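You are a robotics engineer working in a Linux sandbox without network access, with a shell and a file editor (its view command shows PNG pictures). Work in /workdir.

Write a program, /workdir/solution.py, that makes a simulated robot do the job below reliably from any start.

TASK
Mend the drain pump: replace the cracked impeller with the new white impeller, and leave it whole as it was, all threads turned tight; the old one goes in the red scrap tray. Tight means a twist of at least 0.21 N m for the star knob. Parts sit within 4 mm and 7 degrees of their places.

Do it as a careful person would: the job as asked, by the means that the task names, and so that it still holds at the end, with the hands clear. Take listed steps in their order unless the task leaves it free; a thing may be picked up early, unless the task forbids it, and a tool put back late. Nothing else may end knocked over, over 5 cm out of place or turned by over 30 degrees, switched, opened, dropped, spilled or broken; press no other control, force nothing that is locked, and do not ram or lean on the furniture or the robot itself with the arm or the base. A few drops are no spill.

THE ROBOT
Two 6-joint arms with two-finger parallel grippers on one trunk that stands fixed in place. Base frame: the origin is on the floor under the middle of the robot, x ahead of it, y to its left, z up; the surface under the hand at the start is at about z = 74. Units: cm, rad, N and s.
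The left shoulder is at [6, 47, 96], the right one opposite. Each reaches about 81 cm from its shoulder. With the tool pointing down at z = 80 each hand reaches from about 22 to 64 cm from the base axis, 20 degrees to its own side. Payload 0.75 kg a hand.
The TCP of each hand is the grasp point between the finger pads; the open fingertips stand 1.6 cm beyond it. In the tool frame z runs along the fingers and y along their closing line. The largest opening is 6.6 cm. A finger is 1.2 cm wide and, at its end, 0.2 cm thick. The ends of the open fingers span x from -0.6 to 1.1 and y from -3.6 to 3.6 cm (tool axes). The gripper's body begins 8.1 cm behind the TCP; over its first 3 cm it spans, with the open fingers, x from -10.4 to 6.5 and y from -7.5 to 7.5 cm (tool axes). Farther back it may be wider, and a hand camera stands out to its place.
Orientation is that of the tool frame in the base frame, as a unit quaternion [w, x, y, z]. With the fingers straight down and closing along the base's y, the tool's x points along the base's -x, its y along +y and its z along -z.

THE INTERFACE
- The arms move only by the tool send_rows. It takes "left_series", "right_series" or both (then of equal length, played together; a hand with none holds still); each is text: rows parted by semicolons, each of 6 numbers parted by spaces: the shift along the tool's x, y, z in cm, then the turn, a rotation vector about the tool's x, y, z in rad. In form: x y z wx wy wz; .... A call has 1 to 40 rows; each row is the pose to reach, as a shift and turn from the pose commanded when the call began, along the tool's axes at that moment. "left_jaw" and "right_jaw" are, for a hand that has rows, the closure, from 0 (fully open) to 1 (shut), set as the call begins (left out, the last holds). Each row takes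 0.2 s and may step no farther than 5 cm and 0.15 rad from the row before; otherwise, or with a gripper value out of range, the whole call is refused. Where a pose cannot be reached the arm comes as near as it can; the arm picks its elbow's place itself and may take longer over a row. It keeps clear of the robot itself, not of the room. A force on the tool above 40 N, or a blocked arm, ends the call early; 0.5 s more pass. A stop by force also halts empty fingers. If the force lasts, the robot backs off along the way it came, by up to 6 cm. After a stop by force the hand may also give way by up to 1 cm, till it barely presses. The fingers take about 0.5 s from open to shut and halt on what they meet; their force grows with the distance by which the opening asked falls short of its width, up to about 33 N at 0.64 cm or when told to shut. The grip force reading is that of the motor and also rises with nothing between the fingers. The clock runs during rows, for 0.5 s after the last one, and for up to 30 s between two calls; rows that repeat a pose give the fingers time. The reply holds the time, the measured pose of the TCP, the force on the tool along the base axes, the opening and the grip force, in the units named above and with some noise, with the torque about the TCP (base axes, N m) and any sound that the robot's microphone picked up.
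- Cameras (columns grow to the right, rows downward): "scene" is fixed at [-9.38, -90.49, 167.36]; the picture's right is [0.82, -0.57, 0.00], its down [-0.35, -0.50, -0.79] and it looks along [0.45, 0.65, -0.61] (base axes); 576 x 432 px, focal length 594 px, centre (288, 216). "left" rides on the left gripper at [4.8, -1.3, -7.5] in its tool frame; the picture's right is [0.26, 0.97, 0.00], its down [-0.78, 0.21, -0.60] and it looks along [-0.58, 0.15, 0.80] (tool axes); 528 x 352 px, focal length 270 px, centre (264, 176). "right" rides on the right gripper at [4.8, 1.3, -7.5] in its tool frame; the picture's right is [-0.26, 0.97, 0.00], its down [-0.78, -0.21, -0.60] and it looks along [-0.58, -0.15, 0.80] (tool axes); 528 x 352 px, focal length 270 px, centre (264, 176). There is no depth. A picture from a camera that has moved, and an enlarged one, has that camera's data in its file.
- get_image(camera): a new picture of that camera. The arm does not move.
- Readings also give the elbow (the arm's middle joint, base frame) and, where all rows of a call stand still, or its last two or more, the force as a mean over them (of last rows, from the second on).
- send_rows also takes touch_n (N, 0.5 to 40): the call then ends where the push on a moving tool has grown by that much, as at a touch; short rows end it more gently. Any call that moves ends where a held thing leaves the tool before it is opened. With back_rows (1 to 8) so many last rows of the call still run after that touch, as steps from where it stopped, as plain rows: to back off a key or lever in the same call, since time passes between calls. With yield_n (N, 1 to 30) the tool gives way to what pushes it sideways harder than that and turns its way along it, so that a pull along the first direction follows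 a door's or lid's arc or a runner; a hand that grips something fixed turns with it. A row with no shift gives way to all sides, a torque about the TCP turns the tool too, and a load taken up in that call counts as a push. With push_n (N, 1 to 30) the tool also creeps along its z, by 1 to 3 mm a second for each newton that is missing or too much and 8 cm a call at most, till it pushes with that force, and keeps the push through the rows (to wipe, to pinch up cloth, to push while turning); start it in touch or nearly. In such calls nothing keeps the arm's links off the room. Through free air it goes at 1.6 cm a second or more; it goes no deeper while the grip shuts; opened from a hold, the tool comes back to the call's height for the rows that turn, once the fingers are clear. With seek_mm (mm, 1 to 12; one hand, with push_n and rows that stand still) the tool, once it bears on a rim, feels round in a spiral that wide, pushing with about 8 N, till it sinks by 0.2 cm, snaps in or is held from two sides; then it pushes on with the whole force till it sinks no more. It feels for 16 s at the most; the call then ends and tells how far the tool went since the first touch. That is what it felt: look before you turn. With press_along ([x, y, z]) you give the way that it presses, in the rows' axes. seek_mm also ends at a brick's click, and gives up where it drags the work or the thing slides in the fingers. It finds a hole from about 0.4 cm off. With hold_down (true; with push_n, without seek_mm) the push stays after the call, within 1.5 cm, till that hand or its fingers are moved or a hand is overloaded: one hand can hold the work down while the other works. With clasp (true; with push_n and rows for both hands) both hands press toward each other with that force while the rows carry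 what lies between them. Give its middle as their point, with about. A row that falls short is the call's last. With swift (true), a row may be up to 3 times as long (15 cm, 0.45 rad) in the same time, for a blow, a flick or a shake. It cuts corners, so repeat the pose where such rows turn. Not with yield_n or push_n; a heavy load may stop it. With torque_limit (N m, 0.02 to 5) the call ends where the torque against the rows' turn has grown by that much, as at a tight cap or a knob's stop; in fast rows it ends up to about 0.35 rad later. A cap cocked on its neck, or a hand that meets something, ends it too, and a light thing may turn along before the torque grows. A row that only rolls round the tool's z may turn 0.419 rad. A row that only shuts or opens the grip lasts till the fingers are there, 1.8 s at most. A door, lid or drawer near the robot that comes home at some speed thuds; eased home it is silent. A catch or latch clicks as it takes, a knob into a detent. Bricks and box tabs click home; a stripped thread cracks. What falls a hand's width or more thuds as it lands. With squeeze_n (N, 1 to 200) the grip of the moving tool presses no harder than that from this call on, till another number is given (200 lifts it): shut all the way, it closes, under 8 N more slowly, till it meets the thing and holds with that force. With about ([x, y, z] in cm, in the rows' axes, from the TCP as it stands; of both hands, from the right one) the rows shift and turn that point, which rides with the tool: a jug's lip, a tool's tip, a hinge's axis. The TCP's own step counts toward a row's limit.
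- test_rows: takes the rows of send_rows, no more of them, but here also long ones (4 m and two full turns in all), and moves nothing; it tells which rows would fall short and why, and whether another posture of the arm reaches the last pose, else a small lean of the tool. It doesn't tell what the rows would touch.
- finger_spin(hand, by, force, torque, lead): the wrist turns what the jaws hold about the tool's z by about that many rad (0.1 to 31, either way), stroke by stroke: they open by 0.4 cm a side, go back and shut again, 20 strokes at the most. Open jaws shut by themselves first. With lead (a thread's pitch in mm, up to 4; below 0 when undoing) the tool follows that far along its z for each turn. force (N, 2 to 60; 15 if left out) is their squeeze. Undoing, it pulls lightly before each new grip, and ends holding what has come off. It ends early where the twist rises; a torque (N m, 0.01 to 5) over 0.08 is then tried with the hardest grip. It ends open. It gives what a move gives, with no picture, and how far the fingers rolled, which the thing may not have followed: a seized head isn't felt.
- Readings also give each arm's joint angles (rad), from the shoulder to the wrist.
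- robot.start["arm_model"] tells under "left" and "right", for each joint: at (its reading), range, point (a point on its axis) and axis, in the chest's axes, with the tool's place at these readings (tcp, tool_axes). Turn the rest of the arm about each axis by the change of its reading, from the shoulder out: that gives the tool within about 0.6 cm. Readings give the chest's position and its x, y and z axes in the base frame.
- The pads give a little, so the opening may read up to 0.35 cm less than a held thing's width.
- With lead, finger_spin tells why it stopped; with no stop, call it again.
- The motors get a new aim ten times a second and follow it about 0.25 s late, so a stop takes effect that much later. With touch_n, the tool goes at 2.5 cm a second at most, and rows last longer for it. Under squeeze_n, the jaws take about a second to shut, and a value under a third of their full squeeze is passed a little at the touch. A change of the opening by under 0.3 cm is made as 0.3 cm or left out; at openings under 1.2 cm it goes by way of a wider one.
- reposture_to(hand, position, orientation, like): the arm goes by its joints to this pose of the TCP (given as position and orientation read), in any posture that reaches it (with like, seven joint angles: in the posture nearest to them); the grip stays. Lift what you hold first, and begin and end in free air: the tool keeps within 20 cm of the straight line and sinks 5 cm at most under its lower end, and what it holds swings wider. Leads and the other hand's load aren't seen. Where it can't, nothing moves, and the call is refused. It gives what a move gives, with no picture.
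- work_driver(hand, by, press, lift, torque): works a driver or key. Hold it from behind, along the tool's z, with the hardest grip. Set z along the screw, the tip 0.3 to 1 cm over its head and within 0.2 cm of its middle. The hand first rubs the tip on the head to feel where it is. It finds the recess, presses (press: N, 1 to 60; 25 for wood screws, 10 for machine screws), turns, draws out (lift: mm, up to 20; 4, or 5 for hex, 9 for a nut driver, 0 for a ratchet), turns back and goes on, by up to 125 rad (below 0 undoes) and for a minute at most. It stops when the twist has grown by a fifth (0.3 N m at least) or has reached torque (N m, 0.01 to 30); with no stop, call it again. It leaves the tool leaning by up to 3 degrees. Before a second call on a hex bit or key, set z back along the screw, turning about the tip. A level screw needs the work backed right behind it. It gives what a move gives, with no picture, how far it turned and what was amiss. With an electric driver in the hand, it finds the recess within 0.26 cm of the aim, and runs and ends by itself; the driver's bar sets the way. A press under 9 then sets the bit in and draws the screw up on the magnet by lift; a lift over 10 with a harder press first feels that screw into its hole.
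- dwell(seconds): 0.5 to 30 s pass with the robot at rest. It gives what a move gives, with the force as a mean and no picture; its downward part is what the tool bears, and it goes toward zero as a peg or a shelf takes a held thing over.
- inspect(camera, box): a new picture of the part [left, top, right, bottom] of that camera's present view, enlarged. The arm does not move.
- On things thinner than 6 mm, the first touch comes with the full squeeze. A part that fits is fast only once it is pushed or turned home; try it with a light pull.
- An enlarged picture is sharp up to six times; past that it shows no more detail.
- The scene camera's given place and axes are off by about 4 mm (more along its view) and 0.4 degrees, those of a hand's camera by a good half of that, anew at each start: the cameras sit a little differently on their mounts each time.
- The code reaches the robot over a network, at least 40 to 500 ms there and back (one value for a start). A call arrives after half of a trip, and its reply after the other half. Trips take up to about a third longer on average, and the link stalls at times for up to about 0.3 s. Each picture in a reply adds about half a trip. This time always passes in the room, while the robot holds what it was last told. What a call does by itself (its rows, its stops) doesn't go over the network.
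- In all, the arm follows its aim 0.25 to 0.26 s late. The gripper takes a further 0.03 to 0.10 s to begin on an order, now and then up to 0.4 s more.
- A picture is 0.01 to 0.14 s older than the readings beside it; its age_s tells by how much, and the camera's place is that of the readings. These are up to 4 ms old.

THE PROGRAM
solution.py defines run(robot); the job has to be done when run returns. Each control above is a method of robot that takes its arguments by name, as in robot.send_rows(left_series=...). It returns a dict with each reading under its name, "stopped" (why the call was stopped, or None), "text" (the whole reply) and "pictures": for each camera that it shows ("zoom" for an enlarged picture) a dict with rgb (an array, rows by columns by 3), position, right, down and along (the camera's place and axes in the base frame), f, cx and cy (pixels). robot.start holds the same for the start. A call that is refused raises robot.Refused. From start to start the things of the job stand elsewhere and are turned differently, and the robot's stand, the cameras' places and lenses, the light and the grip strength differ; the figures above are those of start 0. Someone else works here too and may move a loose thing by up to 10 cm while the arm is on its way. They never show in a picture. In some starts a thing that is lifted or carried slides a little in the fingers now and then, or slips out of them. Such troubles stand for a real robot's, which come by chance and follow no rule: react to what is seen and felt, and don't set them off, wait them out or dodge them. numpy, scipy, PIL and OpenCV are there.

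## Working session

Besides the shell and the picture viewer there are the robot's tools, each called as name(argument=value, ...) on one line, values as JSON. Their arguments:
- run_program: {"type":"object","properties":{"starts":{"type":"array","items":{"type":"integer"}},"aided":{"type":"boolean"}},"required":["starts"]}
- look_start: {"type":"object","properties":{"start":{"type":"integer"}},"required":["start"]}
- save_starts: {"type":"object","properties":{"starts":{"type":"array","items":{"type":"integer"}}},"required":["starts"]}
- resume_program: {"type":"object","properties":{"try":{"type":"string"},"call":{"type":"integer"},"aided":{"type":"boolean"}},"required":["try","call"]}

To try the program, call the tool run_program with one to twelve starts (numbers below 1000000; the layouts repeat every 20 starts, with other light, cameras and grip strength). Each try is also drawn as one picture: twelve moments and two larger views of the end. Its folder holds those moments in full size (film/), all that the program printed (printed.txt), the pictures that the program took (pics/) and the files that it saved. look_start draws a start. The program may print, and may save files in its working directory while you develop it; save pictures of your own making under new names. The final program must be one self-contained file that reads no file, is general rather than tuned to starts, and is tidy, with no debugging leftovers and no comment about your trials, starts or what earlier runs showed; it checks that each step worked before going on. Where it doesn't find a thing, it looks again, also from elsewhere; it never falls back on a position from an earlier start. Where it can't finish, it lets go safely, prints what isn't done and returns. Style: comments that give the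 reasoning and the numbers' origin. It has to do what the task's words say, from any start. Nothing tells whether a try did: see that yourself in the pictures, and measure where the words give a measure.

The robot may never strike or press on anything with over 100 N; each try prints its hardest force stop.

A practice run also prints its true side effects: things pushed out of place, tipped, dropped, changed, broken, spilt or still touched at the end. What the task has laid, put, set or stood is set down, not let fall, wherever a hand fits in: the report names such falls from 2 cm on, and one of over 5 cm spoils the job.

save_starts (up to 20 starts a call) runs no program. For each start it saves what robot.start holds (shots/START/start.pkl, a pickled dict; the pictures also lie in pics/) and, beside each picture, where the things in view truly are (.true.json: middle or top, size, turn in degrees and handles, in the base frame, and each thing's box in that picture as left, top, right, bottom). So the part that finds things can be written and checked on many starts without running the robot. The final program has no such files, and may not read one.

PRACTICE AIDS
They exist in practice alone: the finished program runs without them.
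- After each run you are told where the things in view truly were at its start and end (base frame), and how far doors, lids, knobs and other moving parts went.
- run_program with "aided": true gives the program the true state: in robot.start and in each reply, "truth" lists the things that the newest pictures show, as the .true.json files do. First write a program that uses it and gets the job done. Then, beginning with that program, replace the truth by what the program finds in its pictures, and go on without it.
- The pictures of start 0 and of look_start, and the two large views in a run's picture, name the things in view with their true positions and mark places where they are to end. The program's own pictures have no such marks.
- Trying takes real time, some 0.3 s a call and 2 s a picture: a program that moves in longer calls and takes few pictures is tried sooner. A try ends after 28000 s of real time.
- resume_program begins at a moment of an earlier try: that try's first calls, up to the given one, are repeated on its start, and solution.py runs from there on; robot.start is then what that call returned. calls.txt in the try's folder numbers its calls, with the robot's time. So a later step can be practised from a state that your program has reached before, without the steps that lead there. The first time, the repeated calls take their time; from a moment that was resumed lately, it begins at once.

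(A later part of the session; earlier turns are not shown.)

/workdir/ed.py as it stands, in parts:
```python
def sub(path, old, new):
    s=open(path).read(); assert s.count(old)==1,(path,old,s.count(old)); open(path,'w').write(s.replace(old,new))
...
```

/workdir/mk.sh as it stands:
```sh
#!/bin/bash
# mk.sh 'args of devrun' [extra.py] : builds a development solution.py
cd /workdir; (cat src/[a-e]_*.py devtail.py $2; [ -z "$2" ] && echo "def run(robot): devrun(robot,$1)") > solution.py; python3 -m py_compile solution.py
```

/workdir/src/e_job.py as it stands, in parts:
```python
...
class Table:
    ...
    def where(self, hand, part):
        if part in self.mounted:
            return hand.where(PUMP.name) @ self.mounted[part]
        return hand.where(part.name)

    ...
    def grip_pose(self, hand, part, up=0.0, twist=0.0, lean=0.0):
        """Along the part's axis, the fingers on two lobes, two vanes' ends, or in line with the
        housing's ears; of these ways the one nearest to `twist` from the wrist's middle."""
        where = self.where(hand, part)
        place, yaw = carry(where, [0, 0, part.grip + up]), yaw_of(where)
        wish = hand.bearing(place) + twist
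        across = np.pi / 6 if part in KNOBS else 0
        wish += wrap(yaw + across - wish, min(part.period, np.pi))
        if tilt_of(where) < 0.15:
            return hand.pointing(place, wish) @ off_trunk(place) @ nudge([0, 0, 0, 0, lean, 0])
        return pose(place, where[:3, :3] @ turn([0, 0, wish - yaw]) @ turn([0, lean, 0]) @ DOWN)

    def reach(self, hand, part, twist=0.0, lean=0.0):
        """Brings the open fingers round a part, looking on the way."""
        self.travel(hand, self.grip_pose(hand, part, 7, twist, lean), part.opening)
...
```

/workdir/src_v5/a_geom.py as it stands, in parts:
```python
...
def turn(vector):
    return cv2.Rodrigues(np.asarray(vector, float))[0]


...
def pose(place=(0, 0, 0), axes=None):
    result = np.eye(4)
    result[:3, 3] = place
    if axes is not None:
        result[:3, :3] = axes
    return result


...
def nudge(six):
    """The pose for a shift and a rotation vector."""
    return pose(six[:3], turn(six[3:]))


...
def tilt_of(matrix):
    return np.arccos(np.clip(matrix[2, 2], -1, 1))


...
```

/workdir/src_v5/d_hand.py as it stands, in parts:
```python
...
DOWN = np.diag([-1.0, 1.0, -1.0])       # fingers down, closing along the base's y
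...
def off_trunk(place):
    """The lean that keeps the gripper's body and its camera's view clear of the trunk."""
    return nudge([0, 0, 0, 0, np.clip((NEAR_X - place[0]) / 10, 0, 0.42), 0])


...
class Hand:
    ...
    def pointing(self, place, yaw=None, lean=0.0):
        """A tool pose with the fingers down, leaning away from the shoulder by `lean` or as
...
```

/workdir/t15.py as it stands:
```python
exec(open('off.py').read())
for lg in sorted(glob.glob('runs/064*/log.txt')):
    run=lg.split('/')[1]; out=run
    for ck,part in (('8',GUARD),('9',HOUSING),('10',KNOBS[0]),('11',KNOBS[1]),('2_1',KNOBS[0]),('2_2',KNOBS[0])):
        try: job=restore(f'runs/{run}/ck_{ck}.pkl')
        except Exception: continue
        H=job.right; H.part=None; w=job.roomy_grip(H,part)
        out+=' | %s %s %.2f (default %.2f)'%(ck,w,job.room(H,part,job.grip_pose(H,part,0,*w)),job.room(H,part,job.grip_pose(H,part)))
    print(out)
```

```bash
cd /workdir && export OMP_NUM_THREADS=1 OPENBLAS_NUM_THREADS=1 && python3 - <<'EOF'
from ed import *
f='src/e_job.py'
sub(f,'''        if tilt_of(where) < 0.15:
            return hand.pointing(place, wish) @ off_trunk(place) @ nudge([0, 0, 0, 0, lean, 0])
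        return pose(place, where[:3, :3] @ turn([0, 0, wish - yaw]) @ turn([0, lean, 0]) @ DOWN)
''','''        if tilt_of(where) < 0.15:
            tool = hand.pointing(place, wish) @ off_trunk(place)
        else:
            tool = pose(place, where[:3, :3] @ turn([0, 0, wish - yaw]) @ DOWN)
        return tool @ nudge([0, 0, 0, 0, lean, 0])
''')
EOF
sed -i "s/('2_1',KNOBS\[0\]),//" t15.py; python3 t15.py | tail -7;  sed -n '/Setback in screwing on the first knob/,/=== STEP 11/p' runs/064_start46/log.txt | grep -E "truth|spot|Setback" | cut -c1-250 | head; grep CKPT runs/064_start51/log.txt | tr '\n' ' '; ./mk.sh "'064_start51','2_1',2"
```

```text
064_start51 | 8 (0, 0) 1.27 (default 1.27) | 9 (0, 0) 4.58 (default 4.58) | 10 (0, 0) 3.62 (default 3.62) | 11 (0, 0) 3.76 (default 3.76) | 2_2 (-1, 0.3) 0.25 (default -0.43)
064_start52 | 8 (0, 0) 1.21 (default 1.21) | 9 (0, 0) 4.53 (default 4.53) | 10 (0, 0) 3.50 (default 3.50) | 11 (0, 0) 3.54 (default 3.54)
064_start53 | 8 (0, 0) 1.28 (default 1.28) | 9 (0, 0) 4.57 (default 4.57) | 10 (0, 0) 3.67 (default 3.67) | 11 (0, 0) 3.69 (default 3.69)
064_start54 | 8 (0, 0) 1.19 (default 1.19) | 9 (0, 0) 4.54 (default 4.54) | 10 (0, 0) 3.57 (default 3.57) | 11 (0, 0) 3.63 (default 3.63)
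064_start55 | 8 (0, 0) 1.24 (default 1.24) | 9 (0, 0) 4.56 (default 4.56) | 10 (0, 0) 3.67 (default 3.67) | 11 (0, 0) 3.71 (default 3.71)
064_start56 | 8 (0, 0) 1.29 (default 1.29) | 9 (0, 0) 4.65 (default 4.65) | 10 (0, 0) 3.88 (default 3.88) | 11 (0, 0) 3.93 (default 3.93)
064_start57 | 8 (0, 0) 1.26 (default 1.26) | 9 (0, 0) 4.66 (default 4.66) | 10 (0, 0) 3.84 (default 3.84) | 11 (0, 0) 3.86 (default 3.86)
>>>> Setback in screwing on the first knob : the first knob slipped out of the fingers
      truth motor [35.6, -15.0, 77.5] y-91.0 t0 | housing [34.1, -15.0, 82.6] y-91.0 t0 | impeller [35.6, -15.0, 80.6] y-1.0 t0 | knob [32.0, -56.6, 76.5] y22.0 t0 | knob [47.1, -51.6, 75.3] y-39.0 t81 | impeller [53.1, 14.5, 75.4] y-34.0 t0 | scrap 
   #488 spot first knob [ 38.52 -51.14  73.99] [(0.91, 67), (0.88, 64), (0.92, 56), (0.83, 66), (0.86, 61), (0.55, 64)] [ 43.6  -53.29  75.12] y69.2 t86.2
   #490 spot first knob [ 46.66 -51.06  73.51] [(0.88, 96), (0.84, 96), (0.85, 92), (0.36, 105), (0.36, 97), (0.34, 102)] [ 44.03 -53.45  74.5 ] y70.0 t81.5
      truth knob [32.0, -56.6, 76.5] y22.0 t0 | knob [47.1, -51.6, 75.3] y-39.0 t81
   #495 spot first knob [ 46.97 -51.11  73.17] [(0.91, 106), (0.89, 107), (0.83, 97), (0.63, 112), (0.45, 111), (0.3, 154)] [ 44.02 -53.65  74.72] y69.6 t81.8
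   #521 spot first knob [ 38.85 -51.16  73.99] [(0.94, 60), (0.96, 56), (0.95, 57), (0.94, 58), (0.94, 58), (0.94, 57)] [ 38.61 -51.07  74.17] y13.3 t0.8
   #523 spot first knob [ 38.66 -51.09  73.76] [(0.89, 82), (0.9, 78), (0.86, 80), (0.84, 83), (0.42, 84)] [ 38.62 -51.11  73.93] y14.3 t1.4
      truth knob [32.0, -56.6, 76.5] y22.0 t0 | knob [40.0, -51.0, 76.5] y-173.0 t0
      truth motor [35.5, -15.2, 77.5] y-93.0 t0 | housing [34.1, -15.2, 82.6] y-93.0 t0 | impeller [35.5, -15.2, 80.6] y-2.0 t0 | knob [32.0, -56.6, 76.5] y22.0 t0 | knob [35.2, -20.9, 82.5] y-147.0 t0 | impeller [53.1, 14.5, 75.4] y-34.0 t0
CKPT 1 17 CKPT 2 46 CKPT 2_1 128 CKPT 2_2 155 CKPT 2_3 180 CKPT 3 215 CKPT 4 310 CKPT 5 335 CKPT 6 360 CKPT 7 426 CKPT 8 465 CKPT 9 499 CKPT 10 533 CKPT 11 664 CKPT 12 794 CKPT 13 810 
```

resume_program(try="064_start51", call=128, aided=true)

```text
start 51: the program ran to its end; ended at 464 s after 56 calls; force stops 0; side effects: none; picture: runs/065_start51/film.png
truly, at the start (base frame, cm): pump motor middle [54.0, -14.0, 77.5], turned -90.0 degrees; pump housing middle [52.6, -14.0, 82.6], turned -90.0 degrees; white impeller middle [52.3, -40.9, 75.8], turned -22.0 degrees; star knob middle [54.0, -8.3, 82.5], turned -90.0 degrees; star knob middle [54.0, -19.7, 82.5], turned -90.0 degrees; scrap top [58.0, 11.0, 74.4], turned -90.0 degrees; red scrap tray middle [58.0, 11.0, 75.2], turned -90.0 degrees
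truly, at the end (base frame, cm): pump motor middle [36.2, -14.7, 77.5], turned -90.0 degrees; pump housing middle [34.8, -14.7, 82.6], turned -90.0 degrees; white impeller middle [52.3, -40.9, 75.8], turned -22.0 degrees; star knob middle [36.1, -9.0, 82.5], turned -89.0 degrees; star knob middle [40.1, -50.8, 76.5], turned -21.0 degrees; scrap top [58.0, 11.0, 74.4], turned -90.0 degrees; spares board middle [58.0, -39.0, 75.1], turned -90.0 degrees
#184 done up to 3 cpu 8
```

```bash
cd /workdir && rm -rf src_v6; cp -r src src_v6; ./mk.sh None; grep -n LASTS src/*.py
```

```text
(no output)
```

run_program(starts=[58,59,60,61,62,63,64,65,66,68,71,73], aided=true)

```text
start 58: the program ran to its end; ended at 1774 s after 691 calls; force stops 0; side effects: none; picture: runs/066_start58/film.png
truly, at the start (base frame, cm): pump motor middle [49.0, -14.0, 77.5], turned -90.0 degrees; pump housing middle [47.6, -14.0, 82.6], turned -90.0 degrees; white impeller middle [56.4, -45.3, 75.8], turned 106.0 degrees; star knob middle [49.0, -8.3, 82.5], turned -90.0 degrees; star knob middle [49.0, -19.7, 82.5], turned -90.0 degrees; scrap top [53.0, 11.0, 74.4], turned -90.0 degrees; red scrap tray middle [53.0, 11.0, 75.2], turned -90.0 degrees; spares board middle [52.8, -40.6, 75.1], turned -92.0 degrees
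truly, at the end (base frame, cm): pump motor middle [48.4, -13.4, 77.5], turned -89.0 degrees; pump housing middle [47.0, -13.4, 82.6], turned -89.0 degrees; star knob middle [48.3, -7.7, 82.5], turned 102.0 degrees; star knob middle [48.5, -19.1, 82.5], turned 103.0 degrees; cracked impeller middle [52.3, 11.3, 75.4], turned -37.0 degrees; scrap top [53.0, 11.0, 74.4], turned -90.0 degrees; spares board middle [52.7, -40.6, 75.1], turned -92.0 degrees; red scrap tray middle [53.0, 11.0, 75.2], turned -90.0 degrees
#551 The first knob is tight at 0.36 N m.
#671 The second knob is tight at 0.36 N m.
#691 done up to 13 cpu 48

start 59: the program ran to its end; ended at 1793 s after 697 calls; force stops 0; side effects: none; picture: runs/066_start59/film.png
truly, at the start (base frame, cm): pump motor middle [49.0, -14.0, 77.5], turned -90.0 degrees; pump housing middle [47.6, -14.0, 82.6], turned -90.0 degrees; white impeller middle [53.0, -35.5, 75.8], turned -90.0 degrees; star knob middle [49.0, -8.3, 82.5], turned -90.0 degrees; star knob middle [49.0, -19.7, 82.5], turned -90.0 degrees; scrap top [53.0, 11.0, 74.4], turned -90.0 degrees; red scrap tray middle [53.0, 11.0, 75.2], turned -90.0 degrees; spares board middle [53.0, -39.0, 75.1], turned -90.0 degrees
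truly, at the end (base frame, cm): pump motor middle [48.9, -14.2, 77.5], turned -90.0 degrees; pump housing middle [47.6, -14.2, 82.6], turned -90.0 degrees; star knob middle [48.9, -8.5, 82.5], turned 96.0 degrees; star knob middle [48.8, -19.9, 82.5], turned 40.0 degrees; cracked impeller middle [52.7, 11.0, 75.4], turned -38.0 degrees; scrap top [53.0, 11.0, 74.4], turned -90.0 degrees; spares board middle [53.0, -39.0, 75.1], turned -90.0 degrees; red scrap tray middle [53.0, 11.0, 75.2], turned -90.0 degrees
#550 The first knob is tight at 0.39 N m.
#676 The second knob is tight at 0.45 N m.
#697 done up to 13 cpu 45

start 60: the program ran to its end; ended at 1627 s after 681 calls; force stops 0; side effects: none; picture: runs/066_start60/film.png
truly, at the start (base frame, cm): pump motor middle [49.0, -9.0, 77.5], turned -90.0 degrees; pump housing middle [47.6, -9.0, 82.6], turned -90.0 degrees; white impeller middle [50.6, -42.1, 75.8], turned -54.0 degrees; star knob middle [49.0, -3.3, 82.5], turned -90.0 degrees; star knob middle [49.0, -14.7, 82.5], turned -90.0 degrees; scrap top [53.0, 16.0, 74.4], turned -90.0 degrees; red scrap tray middle [53.0, 16.0, 75.2], turned -90.0 degrees; spares board middle [50.3, -35.8, 75.1], turned -89.0 degrees
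truly, at the end (base frame, cm): pump motor middle [49.0, -8.7, 77.5], turned -90.0 degrees; pump housing middle [47.5, -8.7, 82.6], turned -90.0 degrees; star knob middle [49.0, -3.0, 82.5], turned 99.0 degrees; star knob middle [49.0, -14.4, 82.5], turned -26.0 degrees; cracked impeller middle [53.8, 15.7, 75.4], turned -33.0 degrees; scrap top [53.3, 15.8, 74.4], turned -90.0 degrees; spares board middle [50.3, -35.8, 75.1], turned -89.0 degrees; red scrap tray middle [53.3, 15.8, 75.2], turned -90.0 degrees
#543 The first knob is tight at 0.42 N m.
#658 The second knob is tight at 0.39 N m.
#681 done up to 13 cpu 45

start 61: the program ran to its end; ended at 1760 s after 698 calls; force stops 0; side effects: none; picture: runs/066_start61/film.png
truly, at the start (base frame, cm): pump motor middle [49.0, -9.0, 77.5], turned -90.0 degrees; pump housing middle [47.6, -9.0, 82.6], turned -90.0 degrees; white impeller middle [54.8, -41.1, 75.8], turned 92.0 degrees; star knob middle [49.0, -3.3, 82.5], turned -90.0 degrees; star knob middle [49.0, -14.7, 82.5], turned -90.0 degrees; scrap top [53.0, 16.0, 74.4], turned -90.0 degrees; red scrap tray middle [53.0, 16.0, 75.2], turned -90.0 degrees; spares board middle [52.1, -35.0, 75.1], turned -87.0 degrees
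truly, at the end (base frame, cm): pump motor middle [49.0, -8.7, 77.5], turned -90.0 degrees; pump housing middle [47.6, -8.6, 82.6], turned -90.0 degrees; star knob middle [48.9, -3.0, 82.5], turned 98.0 degrees; cracked impeller middle [53.2, 15.7, 75.4], turned -32.0 degrees; scrap top [53.2, 15.9, 74.4], turned -90.0 degrees; spares board middle [52.1, -35.0, 75.1], turned -87.0 degrees; red scrap tray middle [53.2, 15.9, 75.2], turned -90.0 degrees
#557 The first knob is tight at 0.38 N m.
#675 The second knob is tight at 0.43 N m.
#698 done up to 13 cpu 45

start 62: the program ran to its end; ended at 2331 s after 871 calls; force stops 0; side effects: dp knob0 on the floor; picture: runs/066_start62/film.png
truly, at the start (base frame, cm): pump motor middle [49.0, -9.0, 77.5], turned -90.0 degrees; pump housing middle [47.6, -9.0, 82.6], turned -90.0 degrees; white impeller middle [53.0, -30.5, 75.8], turned -90.0 degrees; star knob middle [49.0, -3.3, 82.5], turned -90.0 degrees; star knob middle [49.0, -14.7, 82.5], turned -90.0 degrees; scrap top [53.0, 16.0, 74.4], turned -90.0 degrees; red scrap tray middle [53.0, 16.0, 75.2], turned -90.0 degrees; spares board middle [53.0, -34.0, 75.1], turned -90.0 degrees
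truly, at the end (base frame, cm): pump motor middle [34.4, -15.5, 77.5], turned -94.0 degrees; pump housing middle [33.0, -15.3, 82.6], turned -94.0 degrees; star knob middle [34.0, -21.2, 82.5], turned 20.0 degrees; cracked impeller middle [54.1, 15.5, 75.4], turned -33.0 degrees; scrap top [53.3, 15.8, 74.4], turned -90.0 degrees; spares board middle [53.0, -34.0, 75.1], turned -90.0 degrees; red scrap tray middle [53.3, 15.8, 75.2], turned -90.0 degrees
#555 The first knob is tight at 0.38 N m.
#579 Setback in screwing on the second knob : the second knob slipped out of the fingers
#645 Setback in screwing on the second knob : something is under the second knob
#651 Setback in screwing on the second knob : the second knob slipped out of the fingers
#686 Setback in screwing on the second knob : the second knob slipped out of the fingers
#730 Setback in screwing on the second knob : the second knob is nowhere to be seen
#772 Setback in screwing on the second knob : the second knob is nowhere to be seen
#821 Setback in screwing on the second knob : the second knob is nowhere to be seen
#866 Setback in screwing on the second knob : the second knob is nowhere to be seen
#866 GIVING UP

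start 63: the program ran to its end; ended at 1646 s after 718 calls; force stops 0; side effects: none; picture: runs/066_start63/film.png
truly, at the start (base frame, cm): pump motor middle [49.0, -9.0, 77.5], turned -90.0 degrees; pump housing middle [47.6, -9.0, 82.6], turned -90.0 degrees; white impeller middle [50.7, -35.8, 75.8], turned -169.0 degrees; star knob middle [49.0, -3.3, 82.5], turned -90.0 degrees; star knob middle [49.0, -14.7, 82.5], turned -90.0 degrees; scrap top [53.0, 16.0, 74.4], turned -90.0 degrees; red scrap tray middle [53.0, 16.0, 75.2], turned -90.0 degrees; spares board middle [53.0, -34.0, 75.1], turned -90.0 degrees
truly, at the end (base frame, cm): pump motor middle [48.9, -8.7, 77.5], turned -90.0 degrees; pump housing middle [47.5, -8.8, 82.6], turned -89.0 degrees; star knob middle [49.0, -14.4, 82.5], turned 36.0 degrees; cracked impeller middle [52.6, 16.3, 75.4], turned -33.0 degrees; scrap top [53.0, 16.0, 74.4], turned -90.0 degrees; spares board middle [53.0, -34.0, 75.1], turned -90.0 degrees; red scrap tray middle [53.0, 16.0, 75.2], turned -90.0 degrees
#211 Setback in taking off the second knob : the second knob slipped out of the fingers
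#401 Setback in fitting the lint guard : the lint guard isn't where it was
#581 The first knob is tight at 0.42 N m.
#697 The second knob is tight at 0.35 N m.
#718 done up to 13 cpu 58

start 64: the program ran to its end; ended at 1730 s after 718 calls; force stops 0; side effects: none; picture: runs/066_start64/film.png
truly, at the start (base frame, cm): pump motor middle [49.0, -9.0, 77.5], turned -90.0 degrees; pump housing middle [47.6, -9.0, 82.6], turned -90.0 degrees; white impeller middle [46.5, -37.2, 75.8], turned 45.0 degrees; star knob middle [49.0, -3.3, 82.5], turned -90.0 degrees; star knob middle [49.0, -14.7, 82.5], turned -90.0 degrees; scrap top [53.0, 16.0, 74.4], turned -90.0 degrees; red scrap tray middle [53.0, 16.0, 75.2], turned -90.0 degrees
truly, at the end (base frame, cm): pump motor middle [48.7, -8.9, 77.5], turned -90.0 degrees; pump housing middle [47.4, -8.8, 82.6], turned -90.0 degrees; star knob middle [48.7, -14.6, 82.5], turned 21.0 degrees; cracked impeller middle [53.4, 15.9, 75.4], turned -33.0 degrees; scrap top [53.1, 15.9, 74.4], turned -90.0 degrees; spares board middle [52.8, -34.0, 75.1], turned -89.0 degrees; red scrap tray middle [53.1, 15.9, 75.2], turned -90.0 degrees
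#213 Setback in taking off the second knob : the second knob slipped out of the fingers
#387 Setback in fitting the lint guard : the lint guard isn't where it was
#576 The first knob is tight at 0.36 N m.
#694 The second knob is tight at 0.41 N m.
#718 done up to 13 cpu 60

start 65: the program ran to its end; ended at 1645 s after 731 calls; force stops 0; side effects: none; picture: runs/066_start65/film.png
truly, at the start (base frame, cm): pump motor middle [49.0, -19.0, 77.5], turned -90.0 degrees; pump housing middle [47.6, -19.0, 82.6], turned -90.0 degrees; white impeller middle [39.6, -45.7, 75.0], turned -74.0 degrees; star knob middle [49.0, -13.3, 82.5], turned -90.0 degrees; star knob middle [49.0, -24.7, 82.5], turned -90.0 degrees; scrap top [53.0, 6.0, 74.4], turned -90.0 degrees; red scrap tray middle [53.0, 6.0, 75.2], turned -90.0 degrees
truly, at the end (base frame, cm): pump motor middle [48.1, -18.3, 77.5], turned -88.0 degrees; pump housing middle [46.7, -18.3, 82.6], turned -88.0 degrees; star knob middle [48.0, -12.6, 82.5], turned 100.0 degrees; star knob middle [48.3, -24.0, 82.5], turned 100.0 degrees; cracked impeller middle [53.3, 6.0, 75.4], turned -40.0 degrees; scrap top [53.1, 5.9, 74.4], turned -90.0 degrees; spares board middle [56.0, -48.0, 75.1], turned -82.0 degrees
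#360 Setback in fitting the white impeller : the white impeller isn't where it was
#591 The first knob is tight at 0.42 N m.
#709 The second knob is tight at 0.41 N m.
#731 done up to 13 cpu 47

start 66: the program ran to its end; ended at 1692 s after 720 calls; force stops 0; side effects: none; picture: runs/066_start66/film.png
truly, at the start (base frame, cm): pump motor middle [49.0, -9.0, 77.5], turned -90.0 degrees; pump housing middle [47.6, -9.0, 82.6], turned -90.0 degrees; white impeller middle [46.1, -36.7, 75.7], turned -78.0 degrees; star knob middle [49.0, -3.3, 82.5], turned -90.0 degrees; star knob middle [49.0, -14.7, 82.5], turned -90.0 degrees; scrap top [53.0, 16.0, 74.4], turned -90.0 degrees; red scrap tray middle [53.0, 16.0, 75.2], turned -90.0 degrees; spares board middle [53.0, -34.0, 75.1], turned -90.0 degrees
truly, at the end (base frame, cm): pump motor middle [49.0, -8.9, 77.5], turned -91.0 degrees; pump housing middle [47.6, -9.0, 82.6], turned -90.0 degrees; star knob middle [49.1, -3.2, 82.5], turned -140.0 degrees; star knob middle [49.0, -14.6, 82.5], turned 95.0 degrees; cracked impeller middle [52.8, 16.0, 75.4], turned -32.0 degrees; scrap top [53.1, 15.9, 74.4], turned -90.0 degrees; spares board middle [53.0, -34.0, 75.1], turned -90.0 degrees; red scrap tray middle [53.1, 15.9, 75.2], turned -90.0 degrees
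#220 Setback in taking off the second knob : the second knob doesn't come off
#578 The first knob is tight at 0.45 N m.
#698 The second knob is tight at 0.39 N m.
#720 done up to 13 cpu 56

start 68: the program ran to its end; ended at 1898 s after 798 calls; force stops 0; side effects: none; picture: runs/066_start68/film.png
truly, at the start (base frame, cm): pump motor middle [49.0, -19.0, 77.5], turned -90.0 degrees; pump housing middle [47.6, -19.0, 82.6], turned -90.0 degrees; white impeller middle [50.7, -48.3, 75.8], turned -166.0 degrees; star knob middle [49.0, -13.3, 82.5], turned -90.0 degrees; star knob middle [49.0, -24.7, 82.5], turned -90.0 degrees; scrap top [53.0, 6.0, 74.4], turned -90.0 degrees; red scrap tray middle [53.0, 6.0, 75.2], turned -90.0 degrees; spares board middle [52.1, -46.7, 75.1], turned -95.0 degrees
truly, at the end (base frame, cm): pump motor middle [49.1, -19.1, 77.5], turned -89.0 degrees; pump housing middle [47.7, -19.1, 82.6], turned -90.0 degrees; star knob middle [49.1, -13.4, 82.5], turned 156.0 degrees; star knob middle [49.2, -24.8, 82.5], turned 41.0 degrees; cracked impeller middle [52.6, 6.2, 75.4], turned -41.0 degrees; scrap top [53.0, 6.0, 74.4], turned -90.0 degrees; spares board middle [52.1, -46.7, 75.1], turned -95.0 degrees
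#553 The first knob is tight at 0.38 N m.
#568 Setback in screwing on the second knob : the second knob isn't where it was
#625 Setback in screwing on the second knob : the second knob isn't where it was
#777 The second knob is tight at 0.41 N m.
#798 done up to 13 cpu 60

start 71: the program ran to its end; ended at 1717 s after 684 calls; force stops 0; side effects: none; picture: runs/066_start71/film.png
truly, at the start (base frame, cm): pump motor middle [54.0, -14.0, 77.5], turned -90.0 degrees; pump housing middle [52.6, -14.0, 82.6], turned -90.0 degrees; white impeller middle [52.3, -40.9, 75.8], turned -22.0 degrees; star knob middle [54.0, -8.3, 82.5], turned -90.0 degrees; star knob middle [54.0, -19.7, 82.5], turned -90.0 degrees; scrap top [58.0, 11.0, 74.4], turned -90.0 degrees; red scrap tray middle [58.0, 11.0, 75.2], turned -90.0 degrees
truly, at the end (base frame, cm): pump motor middle [54.1, -14.0, 77.5], turned -90.0 degrees; pump housing middle [52.6, -14.0, 82.6], turned -90.0 degrees; star knob middle [54.1, -19.7, 82.5], turned 40.0 degrees; cracked impeller middle [57.2, 11.2, 75.4], turned -35.0 degrees; scrap top [58.1, 11.0, 74.4], turned -90.0 degrees; spares board middle [58.0, -39.0, 75.1], turned -90.0 degrees
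#536 The first knob is tight at 0.37 N m.
#662 The second knob is tight at 0.39 N m.
#684 done up to 13 cpu 45

start 73: the program ran to its end; ended at 1797 s after 759 calls; force stops 0; side effects: none; picture: runs/066_start73/film.png
truly, at the start (base frame, cm): pump motor middle [49.0, -19.0, 77.5], turned -90.0 degrees; pump housing middle [47.6, -19.0, 82.6], turned -90.0 degrees; white impeller middle [57.9, -46.7, 75.8], turned -157.0 degrees; star knob middle [49.0, -13.3, 82.5], turned -90.0 degrees; star knob middle [49.0, -24.7, 82.5], turned -90.0 degrees; scrap top [53.0, 6.0, 74.4], turned -90.0 degrees; spares board middle [53.0, -44.0, 75.1], turned -90.0 degrees; red scrap tray middle [53.0, 6.0, 75.2], turned -90.0 degrees
truly, at the end (base frame, cm): pump motor middle [49.1, -19.2, 77.5], turned -89.0 degrees; pump housing middle [47.6, -19.2, 82.6], turned -89.0 degrees; white impeller middle [49.1, -19.2, 80.6], turned -89.0 degrees; star knob middle [49.0, -13.5, 82.5], turned 99.0 degrees; star knob middle [49.2, -24.9, 82.5], turned 97.0 degrees; cracked impeller middle [52.7, 5.9, 75.4], turned -41.0 degrees; scrap top [53.0, 6.0, 74.4], turned -90.0 degrees; spares board middle [53.0, -44.0, 75.1], turned -90.0 degrees
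#412 Setback in fitting the housing : the housing isn't where it was
#493 Setback in screwing on the first knob : the first knob doesn't go down onto its seat
#618 The first knob is tight at 0.40 N m.
#737 The second knob is tight at 0.38 N m.
#759 done up to 13 cpu 52
```

```bash
cd /workdir; wc -l src/*.py; grep -n "CKPT" runs/066_start62/log.txt | tail -8; awk '/CKPT 11_0/,0' runs/066_start62/log.txt | cut -c1-220 | head -300
```

```text
  194 src/a_geom.py
  216 src/b_view.py
  137 src/c_parts.py
  344 src/d_hand.py
  914 src/e_job.py
 1805 total
471:CKPT 11_1 579
514:CKPT 11_2 645
520:CKPT 11_3 651
548:CKPT 11_4 686
576:CKPT 11_5 730
603:CKPT 11_6 772
632:CKPT 11_7 821
660:CKPT 11_8 866
```

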